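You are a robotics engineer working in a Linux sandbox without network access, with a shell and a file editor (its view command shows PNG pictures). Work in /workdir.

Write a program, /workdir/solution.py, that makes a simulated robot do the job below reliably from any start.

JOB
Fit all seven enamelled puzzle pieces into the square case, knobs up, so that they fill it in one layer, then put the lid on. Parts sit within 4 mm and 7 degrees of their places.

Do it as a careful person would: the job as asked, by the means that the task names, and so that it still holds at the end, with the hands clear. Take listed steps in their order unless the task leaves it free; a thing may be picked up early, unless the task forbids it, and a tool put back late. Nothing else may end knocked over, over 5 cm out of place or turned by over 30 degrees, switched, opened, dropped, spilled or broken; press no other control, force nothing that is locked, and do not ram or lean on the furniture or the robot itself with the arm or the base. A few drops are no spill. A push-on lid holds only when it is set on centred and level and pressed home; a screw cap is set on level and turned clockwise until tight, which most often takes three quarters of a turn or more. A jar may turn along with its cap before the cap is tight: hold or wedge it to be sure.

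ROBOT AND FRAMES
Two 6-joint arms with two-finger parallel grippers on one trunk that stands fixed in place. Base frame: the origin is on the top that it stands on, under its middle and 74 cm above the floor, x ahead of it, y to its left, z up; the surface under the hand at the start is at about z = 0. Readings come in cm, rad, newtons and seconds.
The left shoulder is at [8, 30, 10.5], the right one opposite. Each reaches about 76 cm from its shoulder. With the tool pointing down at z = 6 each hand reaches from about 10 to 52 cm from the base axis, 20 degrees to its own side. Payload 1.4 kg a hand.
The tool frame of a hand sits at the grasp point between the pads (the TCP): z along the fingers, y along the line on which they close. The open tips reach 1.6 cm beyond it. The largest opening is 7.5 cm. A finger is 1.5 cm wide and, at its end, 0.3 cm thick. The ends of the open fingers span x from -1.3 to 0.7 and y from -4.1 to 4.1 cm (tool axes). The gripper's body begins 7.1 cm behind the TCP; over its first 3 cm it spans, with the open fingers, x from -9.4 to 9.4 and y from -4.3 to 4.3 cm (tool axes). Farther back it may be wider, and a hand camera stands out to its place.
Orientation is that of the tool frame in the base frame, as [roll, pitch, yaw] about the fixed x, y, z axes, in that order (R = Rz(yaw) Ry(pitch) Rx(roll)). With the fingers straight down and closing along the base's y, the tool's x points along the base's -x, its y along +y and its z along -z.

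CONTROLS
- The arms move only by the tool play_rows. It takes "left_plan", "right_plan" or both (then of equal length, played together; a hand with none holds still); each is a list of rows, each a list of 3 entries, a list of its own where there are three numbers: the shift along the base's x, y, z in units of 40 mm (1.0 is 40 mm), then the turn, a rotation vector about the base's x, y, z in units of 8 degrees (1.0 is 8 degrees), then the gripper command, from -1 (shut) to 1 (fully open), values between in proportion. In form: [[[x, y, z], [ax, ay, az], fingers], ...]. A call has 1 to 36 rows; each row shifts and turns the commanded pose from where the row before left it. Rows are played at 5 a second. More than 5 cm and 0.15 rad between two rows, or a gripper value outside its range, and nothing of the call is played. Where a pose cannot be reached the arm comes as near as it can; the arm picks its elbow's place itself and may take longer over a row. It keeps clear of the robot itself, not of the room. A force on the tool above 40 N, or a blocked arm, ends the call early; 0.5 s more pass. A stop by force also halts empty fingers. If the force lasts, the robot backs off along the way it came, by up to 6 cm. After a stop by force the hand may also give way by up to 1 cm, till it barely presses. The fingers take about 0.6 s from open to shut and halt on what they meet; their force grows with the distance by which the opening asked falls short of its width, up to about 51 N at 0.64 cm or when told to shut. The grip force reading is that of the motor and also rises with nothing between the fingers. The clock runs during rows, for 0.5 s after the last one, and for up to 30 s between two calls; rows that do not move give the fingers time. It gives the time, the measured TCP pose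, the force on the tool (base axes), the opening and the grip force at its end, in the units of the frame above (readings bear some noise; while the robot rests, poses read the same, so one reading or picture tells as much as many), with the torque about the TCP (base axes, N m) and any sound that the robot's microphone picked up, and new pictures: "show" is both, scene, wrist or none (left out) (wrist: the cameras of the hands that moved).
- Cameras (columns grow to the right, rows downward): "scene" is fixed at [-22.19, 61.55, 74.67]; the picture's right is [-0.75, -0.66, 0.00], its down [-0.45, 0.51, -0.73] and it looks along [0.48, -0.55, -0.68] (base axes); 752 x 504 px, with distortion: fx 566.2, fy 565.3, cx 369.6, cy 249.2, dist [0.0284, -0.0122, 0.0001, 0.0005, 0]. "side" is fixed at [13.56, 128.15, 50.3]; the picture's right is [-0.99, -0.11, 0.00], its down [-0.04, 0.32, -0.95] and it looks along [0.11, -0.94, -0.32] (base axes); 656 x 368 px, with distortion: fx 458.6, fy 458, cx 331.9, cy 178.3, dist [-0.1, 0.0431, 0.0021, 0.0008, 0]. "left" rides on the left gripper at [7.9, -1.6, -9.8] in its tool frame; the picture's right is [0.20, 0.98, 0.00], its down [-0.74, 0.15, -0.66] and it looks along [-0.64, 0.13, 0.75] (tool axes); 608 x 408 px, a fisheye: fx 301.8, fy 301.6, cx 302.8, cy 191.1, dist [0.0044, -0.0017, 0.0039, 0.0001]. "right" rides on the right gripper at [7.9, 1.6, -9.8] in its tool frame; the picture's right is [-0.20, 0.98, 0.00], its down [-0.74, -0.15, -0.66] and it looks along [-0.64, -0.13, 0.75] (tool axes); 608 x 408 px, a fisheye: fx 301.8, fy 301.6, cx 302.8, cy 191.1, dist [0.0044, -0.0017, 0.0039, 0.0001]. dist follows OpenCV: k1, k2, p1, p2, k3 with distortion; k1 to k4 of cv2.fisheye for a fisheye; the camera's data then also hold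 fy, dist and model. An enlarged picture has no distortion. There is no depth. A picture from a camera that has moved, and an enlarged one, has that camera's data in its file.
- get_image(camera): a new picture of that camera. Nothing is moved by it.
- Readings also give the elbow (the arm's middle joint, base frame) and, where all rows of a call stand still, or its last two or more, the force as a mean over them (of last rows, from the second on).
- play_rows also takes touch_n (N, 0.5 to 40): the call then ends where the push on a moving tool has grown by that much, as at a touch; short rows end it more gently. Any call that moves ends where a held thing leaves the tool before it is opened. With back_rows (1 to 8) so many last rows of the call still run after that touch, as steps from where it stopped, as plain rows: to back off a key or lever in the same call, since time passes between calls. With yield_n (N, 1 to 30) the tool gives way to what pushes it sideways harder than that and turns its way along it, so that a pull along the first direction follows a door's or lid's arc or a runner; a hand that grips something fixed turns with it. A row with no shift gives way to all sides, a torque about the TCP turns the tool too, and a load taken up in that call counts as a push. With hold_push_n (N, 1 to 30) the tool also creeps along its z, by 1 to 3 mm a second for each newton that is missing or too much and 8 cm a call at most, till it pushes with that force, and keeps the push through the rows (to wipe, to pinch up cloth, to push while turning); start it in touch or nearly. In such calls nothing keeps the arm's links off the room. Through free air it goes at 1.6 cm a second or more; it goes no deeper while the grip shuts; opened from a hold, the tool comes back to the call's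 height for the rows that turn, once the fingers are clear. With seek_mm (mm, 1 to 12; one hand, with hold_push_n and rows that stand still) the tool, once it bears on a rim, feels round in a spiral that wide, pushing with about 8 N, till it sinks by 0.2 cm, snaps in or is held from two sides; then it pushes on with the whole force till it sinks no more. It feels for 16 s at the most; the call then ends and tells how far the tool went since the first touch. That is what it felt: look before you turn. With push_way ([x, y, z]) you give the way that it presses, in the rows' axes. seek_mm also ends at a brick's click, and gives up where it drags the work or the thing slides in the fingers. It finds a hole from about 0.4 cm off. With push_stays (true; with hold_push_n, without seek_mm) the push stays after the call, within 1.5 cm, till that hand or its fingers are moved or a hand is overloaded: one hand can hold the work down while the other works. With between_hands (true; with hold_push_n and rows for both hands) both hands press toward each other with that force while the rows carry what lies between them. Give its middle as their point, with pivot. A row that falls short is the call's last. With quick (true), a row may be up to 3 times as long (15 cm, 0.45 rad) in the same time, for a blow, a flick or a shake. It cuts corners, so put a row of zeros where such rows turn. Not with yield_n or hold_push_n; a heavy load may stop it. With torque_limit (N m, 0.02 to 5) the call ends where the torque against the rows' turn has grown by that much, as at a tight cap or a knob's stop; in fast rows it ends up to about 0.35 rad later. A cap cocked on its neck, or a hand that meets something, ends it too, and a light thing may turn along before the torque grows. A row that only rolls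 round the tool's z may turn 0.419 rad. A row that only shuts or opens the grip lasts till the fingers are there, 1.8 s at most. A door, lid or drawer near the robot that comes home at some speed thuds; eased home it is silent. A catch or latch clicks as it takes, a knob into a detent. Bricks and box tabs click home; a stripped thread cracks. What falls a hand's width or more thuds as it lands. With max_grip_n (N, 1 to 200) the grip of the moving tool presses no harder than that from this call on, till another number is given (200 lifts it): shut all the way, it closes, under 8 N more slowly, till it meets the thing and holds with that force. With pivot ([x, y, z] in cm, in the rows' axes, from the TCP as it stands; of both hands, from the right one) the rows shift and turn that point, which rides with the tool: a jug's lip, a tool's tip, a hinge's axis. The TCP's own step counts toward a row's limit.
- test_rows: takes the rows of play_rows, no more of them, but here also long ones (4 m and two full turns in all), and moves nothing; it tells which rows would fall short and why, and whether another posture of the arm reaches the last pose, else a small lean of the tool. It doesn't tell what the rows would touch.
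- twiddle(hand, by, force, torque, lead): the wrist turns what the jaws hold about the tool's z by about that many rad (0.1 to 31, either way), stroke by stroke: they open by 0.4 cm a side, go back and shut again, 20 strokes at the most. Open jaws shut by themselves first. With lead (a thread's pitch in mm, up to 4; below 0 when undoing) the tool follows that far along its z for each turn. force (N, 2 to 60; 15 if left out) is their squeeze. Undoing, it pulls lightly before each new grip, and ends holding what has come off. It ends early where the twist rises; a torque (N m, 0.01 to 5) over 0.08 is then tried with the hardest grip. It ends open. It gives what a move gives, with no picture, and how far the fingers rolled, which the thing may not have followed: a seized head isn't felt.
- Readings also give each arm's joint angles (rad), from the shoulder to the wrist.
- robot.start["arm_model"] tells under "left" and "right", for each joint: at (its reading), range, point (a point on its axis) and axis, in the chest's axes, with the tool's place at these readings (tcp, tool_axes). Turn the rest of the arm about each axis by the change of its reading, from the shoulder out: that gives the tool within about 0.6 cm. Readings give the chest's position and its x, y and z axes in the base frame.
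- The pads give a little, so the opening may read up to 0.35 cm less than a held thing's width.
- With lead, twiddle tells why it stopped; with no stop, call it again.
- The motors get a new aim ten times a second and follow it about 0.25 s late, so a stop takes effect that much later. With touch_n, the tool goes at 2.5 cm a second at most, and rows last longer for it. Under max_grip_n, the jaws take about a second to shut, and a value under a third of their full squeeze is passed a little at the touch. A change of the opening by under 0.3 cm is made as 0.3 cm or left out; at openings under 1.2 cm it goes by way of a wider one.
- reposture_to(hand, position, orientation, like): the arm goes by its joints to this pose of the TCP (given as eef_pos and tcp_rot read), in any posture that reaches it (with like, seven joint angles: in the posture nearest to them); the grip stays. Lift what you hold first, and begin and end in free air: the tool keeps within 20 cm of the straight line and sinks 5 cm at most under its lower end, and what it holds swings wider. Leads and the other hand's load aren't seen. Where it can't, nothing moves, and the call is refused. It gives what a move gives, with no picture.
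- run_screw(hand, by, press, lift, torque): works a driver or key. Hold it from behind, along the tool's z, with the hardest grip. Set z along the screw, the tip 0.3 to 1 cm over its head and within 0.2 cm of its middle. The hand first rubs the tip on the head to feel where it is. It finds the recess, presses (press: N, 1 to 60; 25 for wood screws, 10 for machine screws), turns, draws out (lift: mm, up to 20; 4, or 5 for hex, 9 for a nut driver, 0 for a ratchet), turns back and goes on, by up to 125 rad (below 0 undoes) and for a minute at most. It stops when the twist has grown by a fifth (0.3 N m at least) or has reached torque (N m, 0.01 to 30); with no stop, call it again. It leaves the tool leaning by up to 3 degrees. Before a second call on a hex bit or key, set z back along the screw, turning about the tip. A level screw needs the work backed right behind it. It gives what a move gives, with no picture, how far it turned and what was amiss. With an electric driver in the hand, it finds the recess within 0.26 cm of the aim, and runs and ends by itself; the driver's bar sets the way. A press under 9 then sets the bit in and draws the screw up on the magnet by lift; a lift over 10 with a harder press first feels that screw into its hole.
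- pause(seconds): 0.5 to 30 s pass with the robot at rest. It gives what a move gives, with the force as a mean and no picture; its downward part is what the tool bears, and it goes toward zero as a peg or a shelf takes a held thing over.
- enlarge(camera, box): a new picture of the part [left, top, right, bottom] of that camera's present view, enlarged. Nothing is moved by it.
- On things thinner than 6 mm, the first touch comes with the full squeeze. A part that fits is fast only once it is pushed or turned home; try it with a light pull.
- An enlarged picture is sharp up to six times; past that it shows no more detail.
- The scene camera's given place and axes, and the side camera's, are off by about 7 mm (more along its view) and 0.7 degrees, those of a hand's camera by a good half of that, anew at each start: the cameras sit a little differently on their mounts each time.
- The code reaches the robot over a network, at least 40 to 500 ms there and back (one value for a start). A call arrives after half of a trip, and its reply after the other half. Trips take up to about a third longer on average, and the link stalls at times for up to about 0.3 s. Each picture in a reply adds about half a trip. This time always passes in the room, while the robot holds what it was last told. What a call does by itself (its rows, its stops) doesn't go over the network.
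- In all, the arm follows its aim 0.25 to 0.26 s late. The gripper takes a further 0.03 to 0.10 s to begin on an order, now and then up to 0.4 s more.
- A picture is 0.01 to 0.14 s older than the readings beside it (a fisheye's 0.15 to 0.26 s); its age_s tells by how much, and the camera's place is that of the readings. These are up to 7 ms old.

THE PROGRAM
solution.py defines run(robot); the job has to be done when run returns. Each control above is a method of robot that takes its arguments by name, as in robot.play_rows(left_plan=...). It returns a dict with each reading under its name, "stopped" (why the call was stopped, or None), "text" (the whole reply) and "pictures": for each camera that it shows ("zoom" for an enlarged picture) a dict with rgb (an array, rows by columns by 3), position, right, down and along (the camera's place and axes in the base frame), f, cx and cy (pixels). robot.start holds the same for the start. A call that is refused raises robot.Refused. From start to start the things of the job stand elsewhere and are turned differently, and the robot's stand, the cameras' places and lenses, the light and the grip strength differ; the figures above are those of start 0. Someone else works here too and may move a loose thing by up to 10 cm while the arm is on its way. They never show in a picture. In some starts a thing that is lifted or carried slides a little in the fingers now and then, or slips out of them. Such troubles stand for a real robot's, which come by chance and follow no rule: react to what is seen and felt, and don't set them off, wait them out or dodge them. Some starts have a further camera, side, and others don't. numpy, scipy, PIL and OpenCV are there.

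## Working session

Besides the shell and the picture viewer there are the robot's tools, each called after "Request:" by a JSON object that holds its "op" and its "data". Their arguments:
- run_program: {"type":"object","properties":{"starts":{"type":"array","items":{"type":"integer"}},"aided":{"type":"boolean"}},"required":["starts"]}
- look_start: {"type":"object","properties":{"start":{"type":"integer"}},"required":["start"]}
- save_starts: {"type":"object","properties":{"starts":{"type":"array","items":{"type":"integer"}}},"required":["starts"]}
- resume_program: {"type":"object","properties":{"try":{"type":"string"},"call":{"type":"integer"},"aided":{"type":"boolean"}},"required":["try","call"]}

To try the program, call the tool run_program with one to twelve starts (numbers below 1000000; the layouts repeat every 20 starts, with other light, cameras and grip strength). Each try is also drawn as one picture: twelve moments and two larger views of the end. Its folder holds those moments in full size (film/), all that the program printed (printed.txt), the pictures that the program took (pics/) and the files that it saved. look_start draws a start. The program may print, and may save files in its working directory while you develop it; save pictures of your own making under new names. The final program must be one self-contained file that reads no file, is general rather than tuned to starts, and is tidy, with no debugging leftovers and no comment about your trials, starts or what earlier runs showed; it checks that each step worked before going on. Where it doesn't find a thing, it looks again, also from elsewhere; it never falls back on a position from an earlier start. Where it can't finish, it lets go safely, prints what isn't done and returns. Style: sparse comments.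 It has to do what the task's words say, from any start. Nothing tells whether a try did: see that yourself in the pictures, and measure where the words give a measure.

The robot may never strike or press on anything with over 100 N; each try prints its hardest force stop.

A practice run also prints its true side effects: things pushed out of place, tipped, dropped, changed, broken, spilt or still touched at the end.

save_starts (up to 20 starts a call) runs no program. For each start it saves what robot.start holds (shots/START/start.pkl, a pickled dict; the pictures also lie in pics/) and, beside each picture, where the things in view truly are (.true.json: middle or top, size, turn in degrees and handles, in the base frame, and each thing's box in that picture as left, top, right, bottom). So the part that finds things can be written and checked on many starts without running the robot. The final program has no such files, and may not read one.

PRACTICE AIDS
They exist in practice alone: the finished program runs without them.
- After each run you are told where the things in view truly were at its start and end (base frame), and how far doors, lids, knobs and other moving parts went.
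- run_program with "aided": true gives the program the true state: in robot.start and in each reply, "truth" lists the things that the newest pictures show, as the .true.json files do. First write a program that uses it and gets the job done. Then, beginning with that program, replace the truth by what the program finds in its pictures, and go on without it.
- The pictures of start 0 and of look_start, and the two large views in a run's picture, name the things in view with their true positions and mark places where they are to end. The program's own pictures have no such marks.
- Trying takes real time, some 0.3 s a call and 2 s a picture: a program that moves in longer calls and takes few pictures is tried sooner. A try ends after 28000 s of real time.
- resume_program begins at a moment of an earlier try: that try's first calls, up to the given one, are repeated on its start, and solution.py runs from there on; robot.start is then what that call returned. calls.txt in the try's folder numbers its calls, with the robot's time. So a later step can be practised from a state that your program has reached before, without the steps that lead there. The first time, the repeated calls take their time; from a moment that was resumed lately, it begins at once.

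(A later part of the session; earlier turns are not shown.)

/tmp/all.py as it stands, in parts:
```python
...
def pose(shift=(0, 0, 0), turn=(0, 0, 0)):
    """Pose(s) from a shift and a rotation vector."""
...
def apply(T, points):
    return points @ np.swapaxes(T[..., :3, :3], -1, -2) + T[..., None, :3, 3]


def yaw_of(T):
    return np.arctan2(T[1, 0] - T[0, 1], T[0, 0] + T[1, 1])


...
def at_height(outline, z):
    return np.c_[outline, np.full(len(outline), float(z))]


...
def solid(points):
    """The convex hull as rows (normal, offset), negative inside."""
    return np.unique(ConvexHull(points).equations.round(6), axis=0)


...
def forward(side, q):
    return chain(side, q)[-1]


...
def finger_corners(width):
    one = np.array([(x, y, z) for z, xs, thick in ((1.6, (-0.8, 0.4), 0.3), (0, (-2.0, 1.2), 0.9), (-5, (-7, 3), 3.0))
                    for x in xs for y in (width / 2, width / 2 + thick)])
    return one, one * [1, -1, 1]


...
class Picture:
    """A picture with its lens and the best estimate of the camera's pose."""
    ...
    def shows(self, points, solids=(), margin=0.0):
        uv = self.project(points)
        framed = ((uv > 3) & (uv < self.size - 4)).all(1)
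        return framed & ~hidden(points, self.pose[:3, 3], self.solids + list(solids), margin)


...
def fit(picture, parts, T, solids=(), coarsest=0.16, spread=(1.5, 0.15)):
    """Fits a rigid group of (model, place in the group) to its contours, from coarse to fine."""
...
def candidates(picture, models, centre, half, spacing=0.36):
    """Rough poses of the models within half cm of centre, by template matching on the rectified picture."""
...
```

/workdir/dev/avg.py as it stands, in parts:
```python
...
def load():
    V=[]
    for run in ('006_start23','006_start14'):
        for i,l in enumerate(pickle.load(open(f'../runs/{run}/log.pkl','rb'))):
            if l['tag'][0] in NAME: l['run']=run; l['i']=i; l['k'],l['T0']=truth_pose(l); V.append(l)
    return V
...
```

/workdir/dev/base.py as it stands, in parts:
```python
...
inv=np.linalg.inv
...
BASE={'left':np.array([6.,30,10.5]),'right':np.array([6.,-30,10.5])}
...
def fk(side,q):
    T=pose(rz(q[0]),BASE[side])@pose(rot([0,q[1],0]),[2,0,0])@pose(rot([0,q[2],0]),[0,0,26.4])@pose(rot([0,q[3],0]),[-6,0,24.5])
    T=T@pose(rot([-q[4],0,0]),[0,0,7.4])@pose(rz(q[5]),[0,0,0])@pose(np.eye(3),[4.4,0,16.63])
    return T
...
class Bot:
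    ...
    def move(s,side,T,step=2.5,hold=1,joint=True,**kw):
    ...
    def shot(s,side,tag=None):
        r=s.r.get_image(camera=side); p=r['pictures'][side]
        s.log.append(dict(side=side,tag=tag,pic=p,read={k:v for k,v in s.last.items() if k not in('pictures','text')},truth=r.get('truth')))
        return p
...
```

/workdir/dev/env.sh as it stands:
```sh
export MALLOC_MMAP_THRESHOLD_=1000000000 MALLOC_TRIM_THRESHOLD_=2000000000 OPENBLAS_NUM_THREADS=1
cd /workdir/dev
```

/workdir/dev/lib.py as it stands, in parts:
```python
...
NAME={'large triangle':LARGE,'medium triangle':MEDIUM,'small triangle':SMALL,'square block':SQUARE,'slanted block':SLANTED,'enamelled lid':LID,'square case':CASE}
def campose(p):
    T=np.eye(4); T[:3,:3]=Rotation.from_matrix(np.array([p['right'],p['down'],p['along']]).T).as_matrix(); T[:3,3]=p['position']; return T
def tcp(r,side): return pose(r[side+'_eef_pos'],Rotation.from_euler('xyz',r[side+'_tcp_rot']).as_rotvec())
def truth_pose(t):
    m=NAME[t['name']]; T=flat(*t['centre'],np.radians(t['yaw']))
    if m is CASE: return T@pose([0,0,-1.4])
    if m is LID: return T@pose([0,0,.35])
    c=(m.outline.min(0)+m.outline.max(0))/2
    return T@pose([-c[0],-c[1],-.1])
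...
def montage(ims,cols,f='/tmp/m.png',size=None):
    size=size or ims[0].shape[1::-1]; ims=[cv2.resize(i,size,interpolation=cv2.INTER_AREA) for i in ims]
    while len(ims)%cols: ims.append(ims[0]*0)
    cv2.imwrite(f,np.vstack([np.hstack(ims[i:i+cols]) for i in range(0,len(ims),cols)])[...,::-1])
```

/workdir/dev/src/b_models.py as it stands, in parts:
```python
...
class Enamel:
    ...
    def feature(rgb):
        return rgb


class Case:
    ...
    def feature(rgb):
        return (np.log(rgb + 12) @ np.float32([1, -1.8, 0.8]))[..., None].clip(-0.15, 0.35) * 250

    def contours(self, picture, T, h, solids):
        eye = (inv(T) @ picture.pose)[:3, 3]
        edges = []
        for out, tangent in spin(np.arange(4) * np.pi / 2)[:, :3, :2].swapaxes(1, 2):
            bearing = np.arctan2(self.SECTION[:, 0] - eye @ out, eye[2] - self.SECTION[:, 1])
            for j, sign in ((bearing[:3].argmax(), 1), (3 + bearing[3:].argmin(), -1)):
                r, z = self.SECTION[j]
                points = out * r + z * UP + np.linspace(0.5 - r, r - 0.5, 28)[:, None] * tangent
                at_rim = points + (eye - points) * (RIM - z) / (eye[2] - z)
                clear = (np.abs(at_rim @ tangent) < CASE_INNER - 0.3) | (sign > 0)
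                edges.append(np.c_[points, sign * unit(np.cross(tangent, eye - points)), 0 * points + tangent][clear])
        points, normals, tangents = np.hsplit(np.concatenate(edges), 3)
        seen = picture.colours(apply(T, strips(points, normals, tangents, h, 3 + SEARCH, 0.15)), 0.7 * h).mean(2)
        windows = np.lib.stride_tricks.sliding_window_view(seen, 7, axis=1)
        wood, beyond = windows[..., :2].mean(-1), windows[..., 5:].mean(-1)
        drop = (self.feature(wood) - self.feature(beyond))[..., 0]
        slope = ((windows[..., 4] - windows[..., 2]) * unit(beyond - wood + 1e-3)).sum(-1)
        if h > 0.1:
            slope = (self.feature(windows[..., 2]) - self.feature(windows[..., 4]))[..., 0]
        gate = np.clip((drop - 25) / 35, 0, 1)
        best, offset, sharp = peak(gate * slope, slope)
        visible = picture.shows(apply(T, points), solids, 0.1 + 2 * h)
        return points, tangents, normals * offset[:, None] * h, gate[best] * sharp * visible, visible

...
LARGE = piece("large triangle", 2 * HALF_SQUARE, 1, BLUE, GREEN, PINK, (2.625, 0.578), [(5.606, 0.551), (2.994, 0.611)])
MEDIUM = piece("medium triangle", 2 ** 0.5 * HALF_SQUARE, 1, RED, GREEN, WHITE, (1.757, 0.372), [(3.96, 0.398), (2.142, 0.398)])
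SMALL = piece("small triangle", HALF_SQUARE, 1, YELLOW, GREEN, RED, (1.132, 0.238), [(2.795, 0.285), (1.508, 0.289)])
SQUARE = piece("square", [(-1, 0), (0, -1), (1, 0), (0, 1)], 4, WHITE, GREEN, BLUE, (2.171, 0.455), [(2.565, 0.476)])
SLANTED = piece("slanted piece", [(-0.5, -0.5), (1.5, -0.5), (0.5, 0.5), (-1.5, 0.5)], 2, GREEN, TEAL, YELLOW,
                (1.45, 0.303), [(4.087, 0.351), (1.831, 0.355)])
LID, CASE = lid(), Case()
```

View /tmp/m.png

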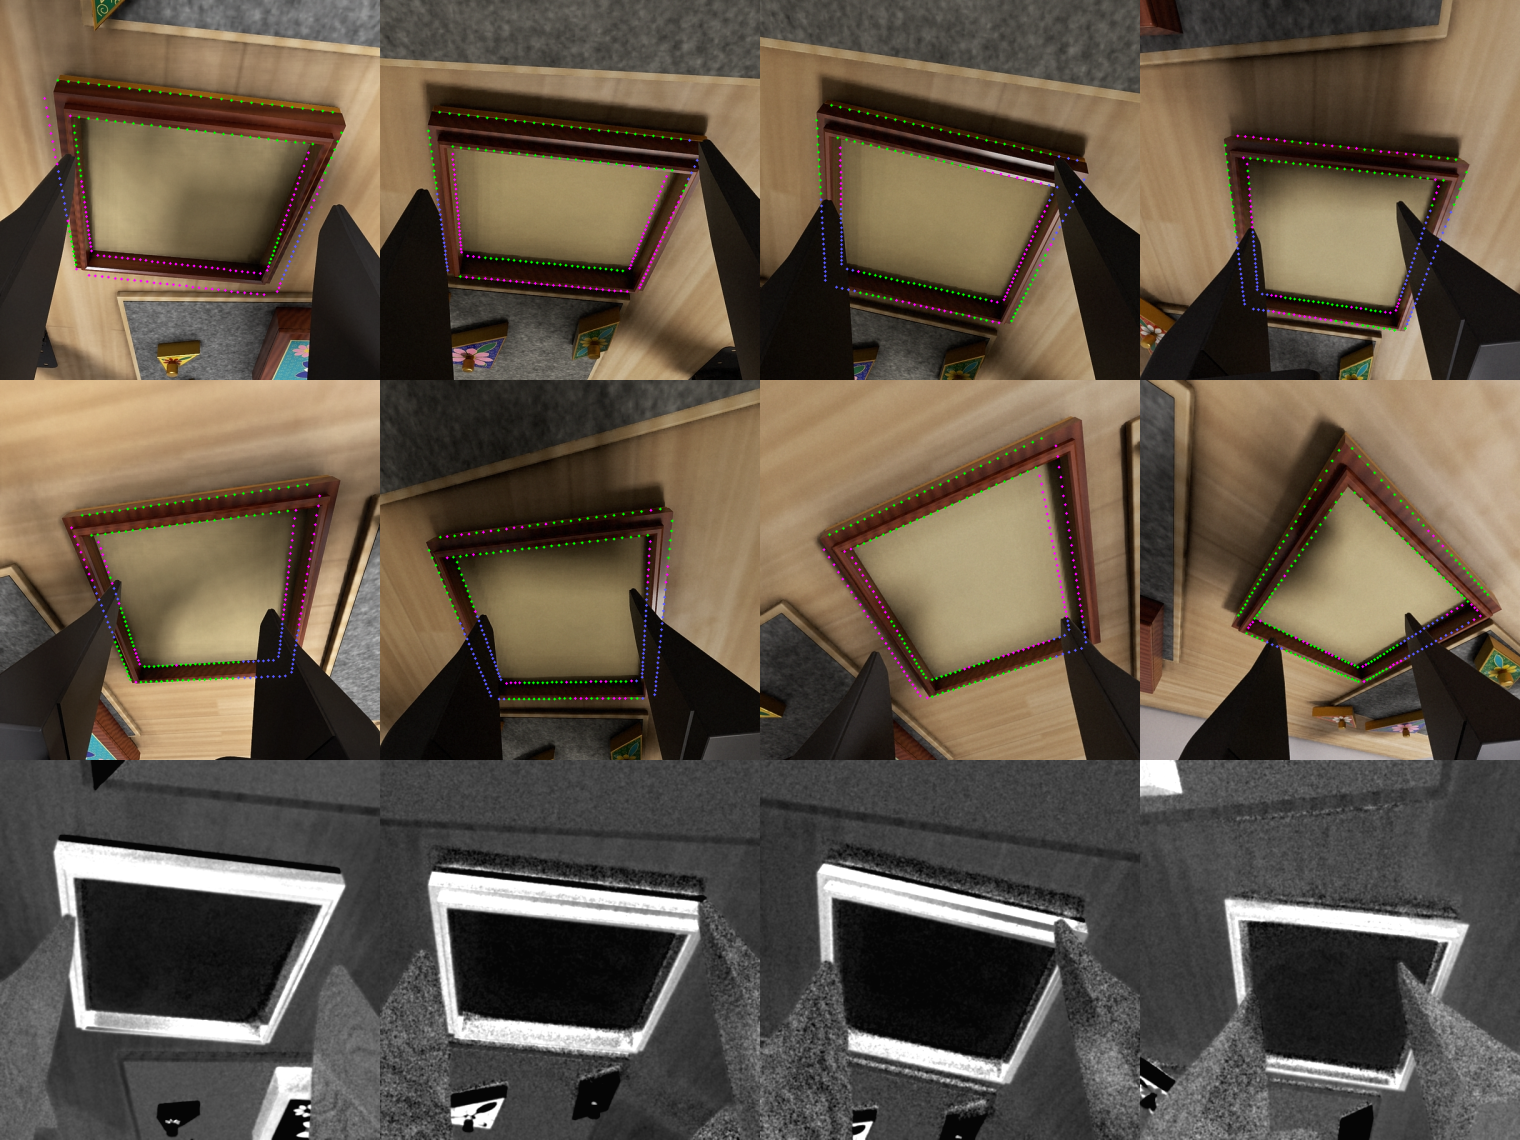

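```bash
. /workdir/dev/env.sh; python - <<'E'
s=open('src/b_models.py').read()
s=s.replace("""            slope = (self.feature(windows[..., 2]) - self.feature(windows[..., 4]))[..., 0]
""","""            slope = drop = (self.feature(windows[..., 2]) - self.feature(windows[..., 4]))[..., 0]
""")
open('src/b_models.py','w').write(s)
E
cat > t_det.py <<'E'
from lib import *
ALL=[CASE,LID,LARGE,MEDIUM,SMALL,SQUARE,SLANTED]
rows=[]
for run in sys.argv[1:]:
    for i,l in enumerate(pickle.load(open(f'../runs/007_start{run}/log.pkl','rb'))):
        if l['tag'][0]!='scan' or i%3==2: continue
        tool=tcp(l['read'],l['side'])
        pic=Picture(l['pic'],campose(l['pic']),[solid(apply(tool,c)) for c in finger_corners(l['read'][l['side']+'_width'])])
        c=pic.pose[:3,3]+pic.pose[:3,2]*22
        t0=time.time(); C=candidates(pic,ALL,c,30); dt=time.time()-t0
        TT=[(NAME[t['name']],truth_pose(t),t['tilt']) for t in l['truth'] if t['name'] in NAME]
        found={}
        for score,m,T,s0 in C:
            F=fit(pic,[(m,np.eye(4))],T,coarsest=.32 if m in(CASE,LID) else .16,spread=(1.5,.15))
            near=[j for j,(mm,TT_,tl) in enumerate(TT) if mm is m and norm(TT_[:2,3]-F.pose[:2,3])<5 and abs(np.sin((yaw_of(F.pose)-yaw_of(TT_))*m.symmetry/2))<.15*m.symmetry]
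            rows.append((run,i,m.name,bool(near),s0,score,F.quality,F.matched))
            if near: found[near[0]]=max(found.get(near[0],(0,0,0)),(F.quality,score,s0))
        out=[]
        for j,(m,T,tl) in enumerate(TT):
            v=pic.shows(apply(T,at_height(m.outline*.7,0))).mean(); d=norm(T[:2,3]-pic.pose[:2,3])
            if v>.7 and np.abs(T[:2,3]-c[:2]).max()<30: out.append((m.name,d,tl,*found.get(j,(0,0,0))))
        print(run,i,'%.1fs'%dt,' '.join('%s(d%.0f t%d q%.2f s%.2f/%.2f)'%((o[0][:3],)+o[1:]) for o in out if o[3]<.5),'| ok',sum(o[3]>=.5 for o in out))
for m in ALL:
    for ok in (True,False):
        A=np.array([r[4:] for r in rows if r[2]==m.name and r[3]==ok and (not ok or r[6]>.5)])
        if len(A): print(m.name,ok,len(A),*np.percentile(A,[0,10,50] if ok else [50,90,100],axis=0).T)
E
python t_det.py 102 105 > /tmp/o1 & python t_det.py 108 111 > /tmp/o2; wait; cat /tmp/o1 /tmp/o2
```

```text
102 0 4.6s  | ok 2
102 1 4.6s  | ok 1
102 3 3.9s sma(d30 t0 q0.45 s0.75/0.39) | ok 1
102 4 4.1s med(d36 t0 q0.00 s0.00/0.00) | ok 2
102 6 4.1s  | ok 0
102 7 4.1s  | ok 2
102 9 4.6s  | ok 2
102 10 3.8s sla(d31 t0 q0.00 s0.00/0.00) | ok 2
102 12 3.5s  | ok 3
102 13 4.0s  | ok 2
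102 15 3.4s sla(d28 t0 q0.00 s0.00/0.00) | ok 2
102 16 3.6s med(d36 t0 q0.00 s0.00/0.00) | ok 2
105 0 4.3s med(d16 t0 q0.00 s0.00/0.00) | ok 2
105 1 4.2s  | ok 1
105 3 3.4s  | ok 1
105 4 4.5s  | ok 3
105 6 4.0s squ(d33 t13 q0.00 s0.00/0.00) sla(d5 t0 q0.00 s0.00/0.00) | ok 1
105 7 4.3s  | ok 1
105 9 3.9s  | ok 3
105 10 3.7s  | ok 3
105 12 4.8s med(d27 t0 q0.46 s0.74/0.65) sma(d35 t24 q0.00 s0.00/0.00) | ok 1
105 13 4.6s  | ok 1
105 15 4.5s  | ok 1
105 16 3.8s  | ok 3
case True 10 [0.33 0.33 0.51] [0.33 0.33 0.51] [0.53 0.63 0.7 ] [ 41.   72.5 102.5]
case False 26 [0.29 0.31 0.37] [0.29 0.31 0.37] [0.32 0.59 0.72] [ 47.5  76.5 110. ]
lid True 8 [0.33 0.38 0.47] [0.   0.57 0.88] [0.79 0.84 0.88] [170. 247. 387.]
lid False 15 [0.28 0.31 0.31] [0.38 0.42 0.45] [0.02 0.04 0.05] [ 8. 20. 27.]
large triangle True 13 [0.58 0.59 0.68] [0.72 0.79 0.92] [0.55 0.58 0.78] [ 66.  79. 111.]
large triangle False 83 [0.52 0.59 0.63] [0.52 0.61 0.71] [0.   0.04 0.22] [ 0.   3.8 22. ]
medium triangle True 2 [0.65 0.65 0.66] [0.76 0.76 0.77] [0.57 0.58 0.63] [71.  72.2 77. ]
medium triangle False 93 [0.53 0.59 0.61] [0.62 0.68 0.74] [0.02 0.04 0.24] [1. 3. 9.]
small triangle True 8 [0.39 0.4  0.46] [0.68 0.77 0.81] [0.66 0.67 0.75] [67.  67.7 76.5]
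small triangle False 87 [0.38 0.42 0.48] [0.4  0.65 0.72] [0.12 0.22 0.4 ] [11.  18.8 30. ]
square True 3 [0.45 0.46 0.51] [0.   0.15 0.76] [0.82 0.84 0.96] [49.  58.6 97. ]
square False 92 [0.46 0.51 0.67] [0.5  0.62 0.74] [0.14 0.26 0.47] [13.  24.9 40. ]
slanted piece True 8 [0.41 0.45 0.62] [0.55 0.67 0.82] [0.51 0.51 0.61] [46.  52.3 73.5]
slanted piece False 88 [0.41 0.55 0.59] [0.44 0.62 0.74] [0.04 0.17 0.27] [ 3. 20. 26.]
108 0 4.6s med(d16 t0 q0.38 s0.90/0.65) squ(d37 t17 q0.00 s0.00/0.00) | ok 1
108 1 4.1s  | ok 1
108 3 3.5s  | ok 0
108 4 3.8s lar(d32 t11 q0.00 s0.00/0.00) squ(d45 t17 q0.00 s0.00/0.00) | ok 2
108 6 4.5s med(d22 t0 q0.46 s0.81/0.61) squ(d44 t17 q0.00 s0.00/0.00) | ok 1
108 7 4.6s  | ok 0
108 9 4.4s sma(d20 t0 q0.00 s0.00/0.00) | ok 1
108 10 3.9s med(d22 t0 q0.47 s0.81/0.68) | ok 1
108 12 3.4s med(d29 t0 q0.41 s0.73/0.63) sma(d34 t0 q0.00 s0.00/0.00) | ok 1
108 13 3.4s sma(d12 t0 q0.00 s0.00/0.00) | ok 0
108 15 3.5s  | ok 0
108 16 3.7s lar(d32 t11 q0.00 s0.00/0.00) squ(d45 t17 q0.00 s0.00/0.00) | ok 2
111 0 4.5s squ(d25 t12 q0.00 s0.00/0.00) | ok 0
111 1 4.3s  | ok 2
111 3 3.6s  | ok 1
111 4 4.0s squ(d36 t12 q0.00 s0.00/0.00) | ok 1
111 6 4.1s  | ok 0
111 7 4.2s  | ok 1
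111 9 3.8s sla(d27 t0 q0.00 s0.00/0.00) | ok 1
111 10 4.0s med(d48 t17 q0.00 s0.00/0.00) sla(d41 t0 q0.00 s0.00/0.00) | ok 1
111 12 4.1s lar(d19 t0 q0.00 s0.00/0.00) | ok 1
111 13 4.3s  | ok 1
111 15 4.2s sla(d18 t0 q0.00 s0.00/0.00) | ok 2
111 16 3.8s lar(d24 t0 q0.00 s0.00/0.00) squ(d36 t12 q0.00 s0.00/0.00) | ok 0
case True 10 [0.4  0.44 0.53] [0.4  0.44 0.53] [0.6  0.64 0.69] [63.  72.9 98. ]
case False 28 [0.28 0.31 0.47] [0.28 0.31 0.47] [0.26 0.52 0.61] [31.  55.2 89. ]
lid True 8 [0.25 0.27 0.37] [0.   0.   0.88] [0.81 0.82 0.88] [ 69. 153. 324.]
lid False 12 [0.27 0.29 0.3 ] [0.34 0.44 0.46] [0.02 0.03 0.04] [ 9. 14. 16.]
large triangle True 5 [0.58 0.59 0.62] [0.74 0.76 0.85] [0.58 0.64 0.74] [ 87.   93.8 112. ]
large triangle False 91 [0.53 0.58 0.67] [0.54 0.68 0.82] [0.01 0.13 0.5 ] [ 1.  6. 64.]
medium triangle True 1 [0.54 0.54 0.54] [0.75 0.75 0.75] [0.69 0.69 0.69] [20. 20. 20.]
medium triangle False 91 [0.53 0.57 0.62] [0.63 0.68 0.75] [0.01 0.04 0.16] [1. 3. 5.]
small triangle True 2 [0.49 0.5  0.54] [0.76 0.78 0.83] [0.61 0.64 0.73] [61.  63.5 73.5]
small triangle False 93 [0.36 0.4  0.46] [0.48 0.68 0.73] [0.09 0.25 0.32] [ 8.  23.8 28. ]
square True 1 [0.4 0.4 0.4] [0.59 0.59 0.59] [0.97 0.97 0.97] [117. 117. 117.]
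square False 95 [0.45 0.51 0.56] [0.5  0.59 0.69] [0.14 0.26 0.32] [12.  27.6 36. ]
slanted piece True 4 [0.53 0.55 0.63] [0.73 0.73 0.78] [0.51 0.51 0.55] [72.  72.  74.5]
slanted piece False 89 [0.41 0.53 0.57] [0.43 0.61 0.78] [0.04 0.16 0.35] [ 3.  18.4 26. ]
```

```bash
. /workdir/dev/env.sh; python - <<'E'
from lib import *
ims=[]
for run,idx in ((108,(0,4)),(111,(0,12)),(105,(0,12))):
    L=pickle.load(open(f'../runs/007_start{run}/log.pkl','rb'))
    ims+=[L[i]['pic']['rgb'] for i in idx]
montage(ims,2)
E
```

```text
(no output)
```

View /tmp/m.png

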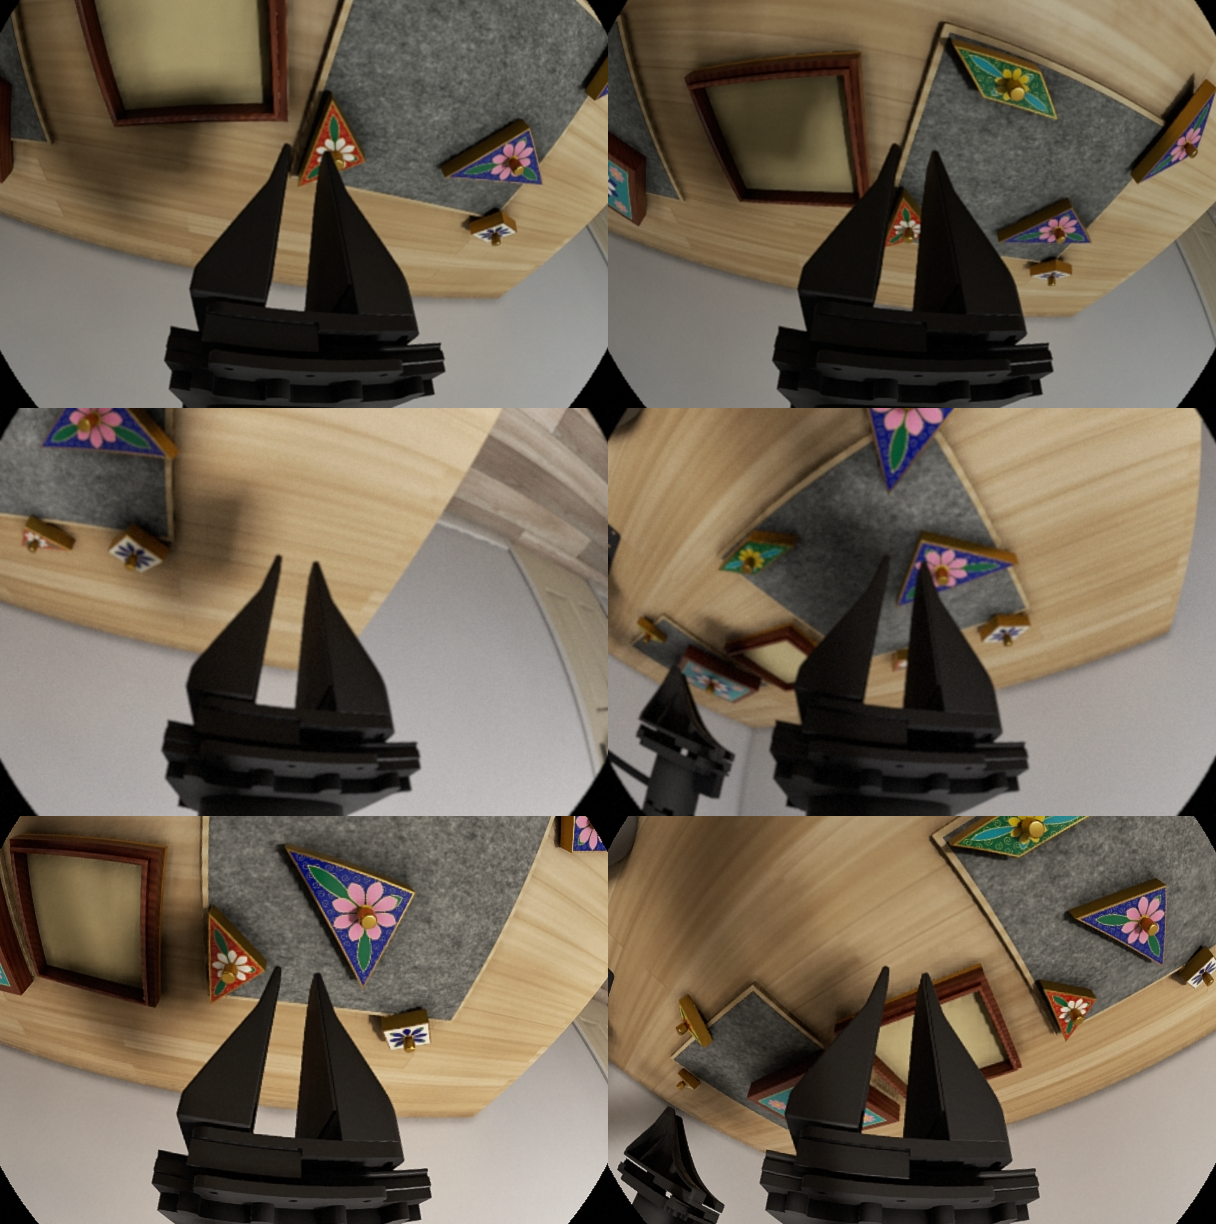

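```bash
. /workdir/dev/env.sh; cat > t_post.py <<'E'
from lib import *
S=pickle.load(open('../shots/0/start.pkl','rb')); side='left'
M=inv(tcp(S,side))@campose(S['pictures'][side]); print(M)
G=np.array([(x,y,2.) for x in np.arange(-2,57,3.) for y in np.arange(-6,68,3.) if 12<np.hypot(x-6,y-30)<56 and np.hypot(x,y)>8])
body=np.array([(x,y,z) for x in(-9.4,3) for y in(-4.3,4.3) for z in(-18,-5.5)])
hs=[solid(c) for c in finger_corners(1.5)]+[solid(body)]
box=np.array([(x,y,z) for x in(-9.4,9.4) for y in(-4.3,4.3) for z in(-12,-7.1)]+[(0,0,1.6)])
rng=np.random.default_rng(0); Q=[];V=[]
while len(Q)<5000:
    q=np.round([rng.uniform(-1.2,.6),rng.uniform(-.5,.7),rng.uniform(.6,1.8),rng.uniform(1.0,1.45),rng.uniform(-1.2,1.2),rng.uniform(-1.95,1.95)],1)
    T=forward(side,q); B=apply(T,box)
    if B[:,2].min()<16 or B[:,1].max()>39 or B[:,1].min()<6 or B[:,0].max()>52 or np.hypot(B[:,0],B[:,1]).min()<12: continue
    pic=Picture(S['pictures'][side],T@M,[s@inv(T) for s in hs]); d=G-pic.pose[:3,3]; D=norm(d,axis=1); c=-d[:,2]/D
    v=np.all([pic.shows(G+o) for o in([3,0,0],[-3,0,0],[0,3,0],[0,-3,0])],0)
    Q.append(q); V.append(v*np.clip((c-.5)/.22,0,1)*np.clip((62-D)/12,0,1))
Q=np.array(Q);V=np.array(V)
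for n in (2,3,4,5):
    sel=list(range(n))
    for it in range(5):
        for j in range(n):
            rest=np.prod([1-.8*V[k] for i,k in enumerate(sel) if i!=j],0); sel[j]=((1-.8*V)*rest).sum(1).argmin()
    print(n,(V[sel].max(0)>.7).mean(),(V[sel].max(0)>.3).mean())
    for k in sel:
        C=forward(side,Q[k])@M; w=V[k]/V[k].sum(); print('  ',Q[k],'eye',C[:3,3],'along',C[:3,2],'cover %.2f'%V[k].mean(),w@G[:,:2])
E
python t_post.py
```

```text
[[ 0.2  -0.74 -0.64  7.85]
 [ 0.98  0.15  0.13 -1.57]
 [ 0.   -0.66  0.75 -9.9 ]
 [ 0.    0.    0.    1.  ]]
2 0.6352941176470588 0.6776470588235294
   [-0.1 -0.4  1.6  1.3 -0.3 -1.9] eye [27.69 15.18 44.09] along [ 0.29  0.29 -0.91] cover 0.33 [28.43  9.26]
   [ 0.1 -0.4  1.5  1.4 -0.  -1.2] eye [24.02 19.76 38.17] along [ 0.47  0.7  -0.54] cover 0.32 [29.93 42.59]
3 0.8164705882352942 0.851764705882353
   [-0.1 -0.2  1.3  1.4 -0.  -1.5] eye [29.53 15.25 41.93] along [ 0.44  0.61 -0.66] cover 0.29 [32.46 31.13]
   [-0.4  0.1  1.5  1.3  1.   1.5] eye [35.75 30.68 40.64] along [ 0.48  0.11 -0.87] cover 0.29 [32.56 49.7 ]
   [-0.1 -0.3  1.6  1.3 -0.4 -1.9] eye [30.25 14.67 42.91] along [ 0.21  0.21 -0.96] cover 0.32 [27.59  7.16]
4 0.8917647058823529 0.9364705882352942
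   [-0.4 -0.5  1.7  1.4  0.1 -1.6] eye [19.55 11.82 36.01] along [ 0.48  0.57 -0.67] cover 0.24 [30.08 25.77]
   [ 0.1 -0.4  1.5  1.4 -0.  -1.2] eye [24.02 19.76 38.17] along [ 0.47  0.7  -0.54] cover 0.32 [29.93 42.59]
   [ 0.3 -0.1  1.7  1.3 -0.9 -1.4] eye [32.73 24.72 40.06] along [ 0.26 -0.11 -0.96] cover 0.31 [27.93  5.8 ]
   [-0.3 -0.1  1.7  1.1  0.9  1.9] eye [35.73 34.2  41.2 ] along [ 0.38  0.08 -0.92] cover 0.26 [32.48 54.  ]
5 0.8964705882352941 0.9364705882352942
   [ 0.1 -0.2  1.4  1.4 -0.7 -1.3] eye [25.59 18.21 45.93] along [ 0.55  0.07 -0.83] cover 0.31 [28.38  9.95]
   [ 0.1 -0.4  1.5  1.4 -0.  -1.2] eye [24.02 19.76 38.17] along [ 0.47  0.7  -0.54] cover 0.32 [29.93 42.59]
   [-0.1 -0.3  1.6  1.3 -0.4 -1.9] eye [30.25 14.67 42.91] along [ 0.21  0.21 -0.96] cover 0.32 [27.59  7.16]
   [-0.3 -0.1  1.7  1.1  0.9  1.9] eye [35.73 34.2  41.2 ] along [ 0.38  0.08 -0.92] cover 0.26 [32.48 54.  ]
   [-0.  -0.2  1.3  1.3 -0.3 -1.1] eye [25.83 16.9  42.36] along [ 0.74  0.38 -0.55] cover 0.30 [37.53 32.35]
```

```bash
. /workdir/dev/env.sh; cat > exp4.py <<'E'

SCAN=[(0.1,-0.4,1.5,1.4,0,-1.2),(-0.1,-0.2,1.3,1.4,0,-1.5),(0.3,-0.1,1.7,1.3,-0.9,-1.4),(-0.7,-0.45,1.6,1.4,-0.1,-1.9),(-0.3,-0.1,1.7,1.1,0.9,1.9),(0,-0.5,1.5,1.4,0,0)]
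def run(robot):
    b=Bot(robot); b.g={'left':-.6,'right':-.6}
    try:
        for side in BASE:
            for q in SCAN:
                q=np.array(q)*([1,1,1,1,1,1] if side=='left' else [-1,1,1,1,-1,-1])
                b.move(side,fk(side,q),step=4,hold=2); b.shot(side,('scan',))
        r=robot.get_image(camera='scene'); b.log.append(dict(side='scene',tag=('scene',),pic=r['pictures']['scene'],truth=r['truth']))
    finally: pickle.dump(b.log,open('log.pkl','wb'))
E
cat base.py exp4.py > ../solution.py
```

```text
(no output)
```

Request:
{"op": "run_program", "data": {"starts": [102,104,105,107,108,111], "aided": true}}

```text
start 102: the program ran to its end; ended at 52 s after 25 calls; force stops 0; side effects: none; picture: runs/009_start102/film.png
truly, at the start (base frame, cm): square case middle [30.1, -9.6, 1.4], turned -88.0 degrees; large triangle middle [36.7, 14.6, 2.6], turned 36.0 degrees; large triangle middle [24.8, 27.8, 2.6], turned -6.0 degrees; medium triangle middle [43.7, 4.6, 2.6], turned -2.0 degrees; square block middle [49.5, 30.2, 2.3], turned -35.0 degrees; slanted block middle [24.2, 7.3, 2.6], turned -88.0 degrees; small triangle middle [24.4, -30.1, 2.6], turned 28.0 degrees; small triangle middle [13.0, -40.5, 1.7], turned -64.0 degrees; enamelled lid middle [44.8, -40.5, 3.5], turned 152.0 degrees; lid board middle [38.0, -34.2, 0.5], turned -92.0 degrees; puzzle board middle [35.5, 15.0, 0.5], turned -90.0 degrees
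truly, at the end (base frame, cm): square case middle [30.1, -9.6, 1.4], turned -88.0 degrees; large triangle middle [36.7, 14.6, 2.6], turned 36.0 degrees; large triangle middle [24.8, 27.8, 2.6], turned -6.0 degrees; medium triangle middle [43.7, 4.6, 2.6], turned -2.0 degrees; square block middle [49.5, 30.2, 2.3], turned -35.0 degrees; slanted block middle [24.2, 7.3, 2.6], turned -88.0 degrees; small triangle middle [24.4, -30.1, 2.6], turned 28.0 degrees; small triangle middle [13.0, -40.5, 1.7], turned -64.0 degrees; enamelled lid middle [44.8, -40.5, 3.5], turned 152.0 degrees; lid board middle [38.0, -34.2, 0.5], turned -92.0 degrees; puzzle board middle [35.5, 15.0, 0.5], turned -90.0 degrees

start 104: the program ran to its end; ended at 49 s after 25 calls; force stops 0; side effects: none; picture: runs/009_start104/film.png
truly, at the start (base frame, cm): square case middle [29.8, -21.1, 1.4], turned -94.0 degrees; large triangle middle [36.5, 5.1, 2.6], turned 39.0 degrees; large triangle middle [29.0, 19.1, 2.6], turned 21.0 degrees; medium triangle middle [44.0, -4.5, 2.6], turned 1.0 degrees; square block middle [50.2, 16.3, 2.3], turned 151.0 degrees; slanted block middle [24.4, -2.9, 2.6], turned -85.0 degrees; small triangle middle [6.7, -51.2, 1.7], turned -157.0 degrees; small triangle middle [25.4, -61.3, 2.6], turned -140.0 degrees; enamelled lid middle [46.5, -57.4, 3.3], turned -86.0 degrees; lid board middle [36.7, -49.6, 0.5], turned -92.0 degrees; puzzle board middle [35.2, 5.4, 0.5], turned -87.0 degrees
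truly, at the end (base frame, cm): square case middle [29.8, -21.1, 1.4], turned -94.0 degrees; large triangle middle [36.5, 5.1, 2.6], turned 39.0 degrees; large triangle middle [29.0, 19.1, 2.6], turned 21.0 degrees; medium triangle middle [44.0, -4.5, 2.6], turned 1.0 degrees; square block middle [50.2, 16.3, 2.3], turned 151.0 degrees; slanted block middle [24.4, -2.9, 2.6], turned -85.0 degrees; small triangle middle [6.7, -51.2, 1.7], turned -157.0 degrees; small triangle middle [25.4, -61.3, 2.6], turned -140.0 degrees; enamelled lid middle [46.5, -57.4, 3.3], turned -86.0 degrees; lid board middle [36.7, -49.6, 0.5], turned -92.0 degrees; puzzle board middle [35.2, 5.4, 0.5], turned -87.0 degrees

start 105: the program ran to its end; ended at 55 s after 25 calls; force stops 0; side effects: none; picture: runs/009_start105/film.png
truly, at the start (base frame, cm): square case middle [43.3, 9.6, 1.4], turned -96.0 degrees; large triangle middle [37.6, 35.3, 2.6], turned 39.0 degrees; large triangle middle [23.0, 52.3, 1.7], turned -107.0 degrees; medium triangle middle [45.1, 25.7, 2.6], turned 1.0 degrees; square block middle [50.7, 44.4, 2.4], turned 80.0 degrees; slanted block middle [25.5, 27.2, 2.6], turned -85.0 degrees; small triangle middle [22.3, -14.1, 2.0], turned 162.0 degrees; small triangle middle [28.3, -31.2, 2.0], turned 86.0 degrees; enamelled lid middle [44.6, -10.8, 3.5], turned 180.0 degrees; puzzle board middle [36.3, 35.6, 0.5], turned -87.0 degrees; lid board middle [38.1, -15.7, 0.5], turned -92.0 degrees
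truly, at the end (base frame, cm): square case middle [43.3, 9.6, 1.4], turned -96.0 degrees; large triangle middle [37.6, 35.3, 2.6], turned 39.0 degrees; large triangle middle [23.0, 52.3, 1.7], turned -107.0 degrees; medium triangle middle [45.1, 25.7, 2.6], turned 1.0 degrees; square block middle [50.7, 44.4, 2.4], turned 80.0 degrees; slanted block middle [25.5, 27.2, 2.6], turned -85.0 degrees; small triangle middle [22.3, -14.1, 2.0], turned 162.0 degrees; small triangle middle [28.3, -31.2, 2.0], turned 86.0 degrees; enamelled lid middle [44.6, -10.8, 3.5], turned 180.0 degrees; puzzle board middle [36.3, 35.6, 0.5], turned -87.0 degrees; lid board middle [38.1, -15.7, 0.5], turned -92.0 degrees

start 107: the program ran to its end; ended at 55 s after 25 calls; force stops 0; side effects: none; picture: runs/009_start107/film.png
truly, at the start (base frame, cm): square case middle [27.8, 20.3, 1.4], turned -95.0 degrees; large triangle middle [26.7, 44.6, 2.6], turned 36.0 degrees; large triangle middle [11.8, 60.8, 2.3], turned -159.0 degrees; medium triangle middle [33.7, 34.6, 2.6], turned -2.0 degrees; square block middle [40.7, 54.5, 2.3], turned 10.0 degrees; slanted block middle [14.2, 37.3, 2.6], turned -88.0 degrees; small triangle middle [20.3, -14.7, 2.6], turned 48.0 degrees; small triangle middle [0.4, -13.5, 1.7], turned 140.0 degrees; enamelled lid middle [36.9, -10.9, 3.5], turned -81.0 degrees; puzzle board middle [25.5, 45.0, 0.5], turned -90.0 degrees; lid board middle [29.6, -11.7, 0.5], turned -81.0 degrees
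truly, at the end (base frame, cm): square case middle [27.8, 20.3, 1.4], turned -95.0 degrees; large triangle middle [26.7, 44.6, 2.6], turned 36.0 degrees; large triangle middle [11.8, 60.8, 2.3], turned -159.0 degrees; medium triangle middle [33.7, 34.6, 2.6], turned -2.0 degrees; square block middle [40.7, 54.5, 2.3], turned 10.0 degrees; slanted block middle [14.2, 37.3, 2.6], turned -88.0 degrees; small triangle middle [20.3, -14.7, 2.6], turned 48.0 degrees; small triangle middle [0.4, -13.5, 1.7], turned 140.0 degrees; enamelled lid middle [36.9, -10.9, 3.5], turned -81.0 degrees; puzzle board middle [25.5, 45.0, 0.5], turned -90.0 degrees; lid board middle [29.6, -11.7, 0.5], turned -81.0 degrees

start 108: the program ran to its end; ended at 48 s after 25 calls; force stops 0; side effects: none; picture: runs/009_start108/film.png
truly, at the start (base frame, cm): square case middle [36.4, 19.2, 1.4], turned 13.0 degrees; large triangle middle [39.5, 51.3, 2.6], turned 101.0 degrees; large triangle middle [23.3, 60.4, 2.3], turned -5.0 degrees; medium triangle middle [44.5, 34.2, 2.6], turned -3.0 degrees; square block middle [50.9, 58.3, 2.5], turned 115.0 degrees; slanted block middle [25.0, 37.1, 2.6], turned -89.0 degrees; small triangle middle [26.7, -12.5, 2.6], turned -163.0 degrees; small triangle middle [9.1, -12.2, 1.7], turned -147.0 degrees; enamelled lid middle [46.9, -13.6, 3.5], turned 153.0 degrees; puzzle board middle [36.4, 44.7, 0.5], turned -91.0 degrees; lid board middle [38.7, -13.0, 0.5], turned -87.0 degrees
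truly, at the end (base frame, cm): square case middle [36.4, 19.2, 1.4], turned 13.0 degrees; large triangle middle [39.5, 51.3, 2.6], turned 101.0 degrees; large triangle middle [23.3, 60.4, 2.3], turned -5.0 degrees; medium triangle middle [44.5, 34.2, 2.6], turned -3.0 degrees; square block middle [50.9, 58.3, 2.5], turned 115.0 degrees; slanted block middle [25.0, 37.1, 2.6], turned -89.0 degrees; small triangle middle [26.7, -12.5, 2.6], turned -163.0 degrees; small triangle middle [9.1, -12.2, 1.7], turned -147.0 degrees; enamelled lid middle [46.9, -13.6, 3.5], turned 153.0 degrees; puzzle board middle [36.4, 44.7, 0.5], turned -91.0 degrees; lid board middle [38.7, -13.0, 0.5], turned -87.0 degrees

start 111: the program ran to its end; ended at 57 s after 25 calls; force stops 0; side effects: none; picture: runs/009_start111/film.png
truly, at the start (base frame, cm): square case middle [43.1, -20.1, 1.4], turned 172.0 degrees; large triangle middle [35.1, 12.7, 2.6], turned 88.0 degrees; large triangle middle [20.8, 19.0, 2.5], turned -21.0 degrees; medium triangle middle [50.7, -0.5, 2.3], turned 94.0 degrees; square block middle [50.7, 14.6, 2.4], turned 0.0 degrees; slanted block middle [24.2, -2.7, 2.6], turned -88.0 degrees; small triangle middle [21.8, -39.7, 2.6], turned 176.0 degrees; small triangle middle [8.9, -55.3, 1.7], turned -123.0 degrees; enamelled lid middle [39.1, -42.4, 3.5], turned -170.0 degrees; lid board middle [34.7, -46.7, 0.5], turned -94.0 degrees; puzzle board middle [35.5, 5.0, 0.5], turned -90.0 degrees
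truly, at the end (base frame, cm): square case middle [43.1, -20.1, 1.4], turned 172.0 degrees; large triangle middle [35.1, 12.7, 2.6], turned 88.0 degrees; large triangle middle [20.8, 19.0, 2.5], turned -21.0 degrees; medium triangle middle [50.7, -0.5, 2.3], turned 94.0 degrees; square block middle [50.7, 14.6, 2.4], turned 0.0 degrees; slanted block middle [24.2, -2.7, 2.6], turned -88.0 degrees; small triangle middle [21.8, -39.7, 2.6], turned 176.0 degrees; small triangle middle [8.9, -55.3, 1.7], turned -123.0 degrees; enamelled lid middle [39.1, -42.4, 3.5], turned -170.0 degrees; lid board middle [34.7, -46.7, 0.5], turned -94.0 degrees; puzzle board middle [35.5, 5.0, 0.5], turned -90.0 degrees
```

```bash
. /workdir/dev/env.sh; python - <<'E'
from lib import *
L=pickle.load(open(f'../runs/009_start107/log.pkl','rb'))
def odd(rgb):
    l=np.log(cv2.GaussianBlur(rgb.astype(np.float32),(0,0),1)+25); u=l[...,0]-l[...,1]; v=l[...,2]-l[...,1]
    c=np.dstack([u,v]); d=np.array([.5,-.87]); t=(c@d).clip(-.1,.6); return norm(c-t[...,None]*d,axis=-1)
ims=[L[i]['pic']['rgb'] for i in (0,2,4,8,9,12)]
out=[]
for k in (0,3): out+=ims[k:k+3]+[(odd(i)*400).clip(0,255).astype(np.uint8)[...,None].repeat(3,2) for i in ims[k:k+3]]
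montage(out,3,size=(456,306))
E
```

```text
(no output)
```

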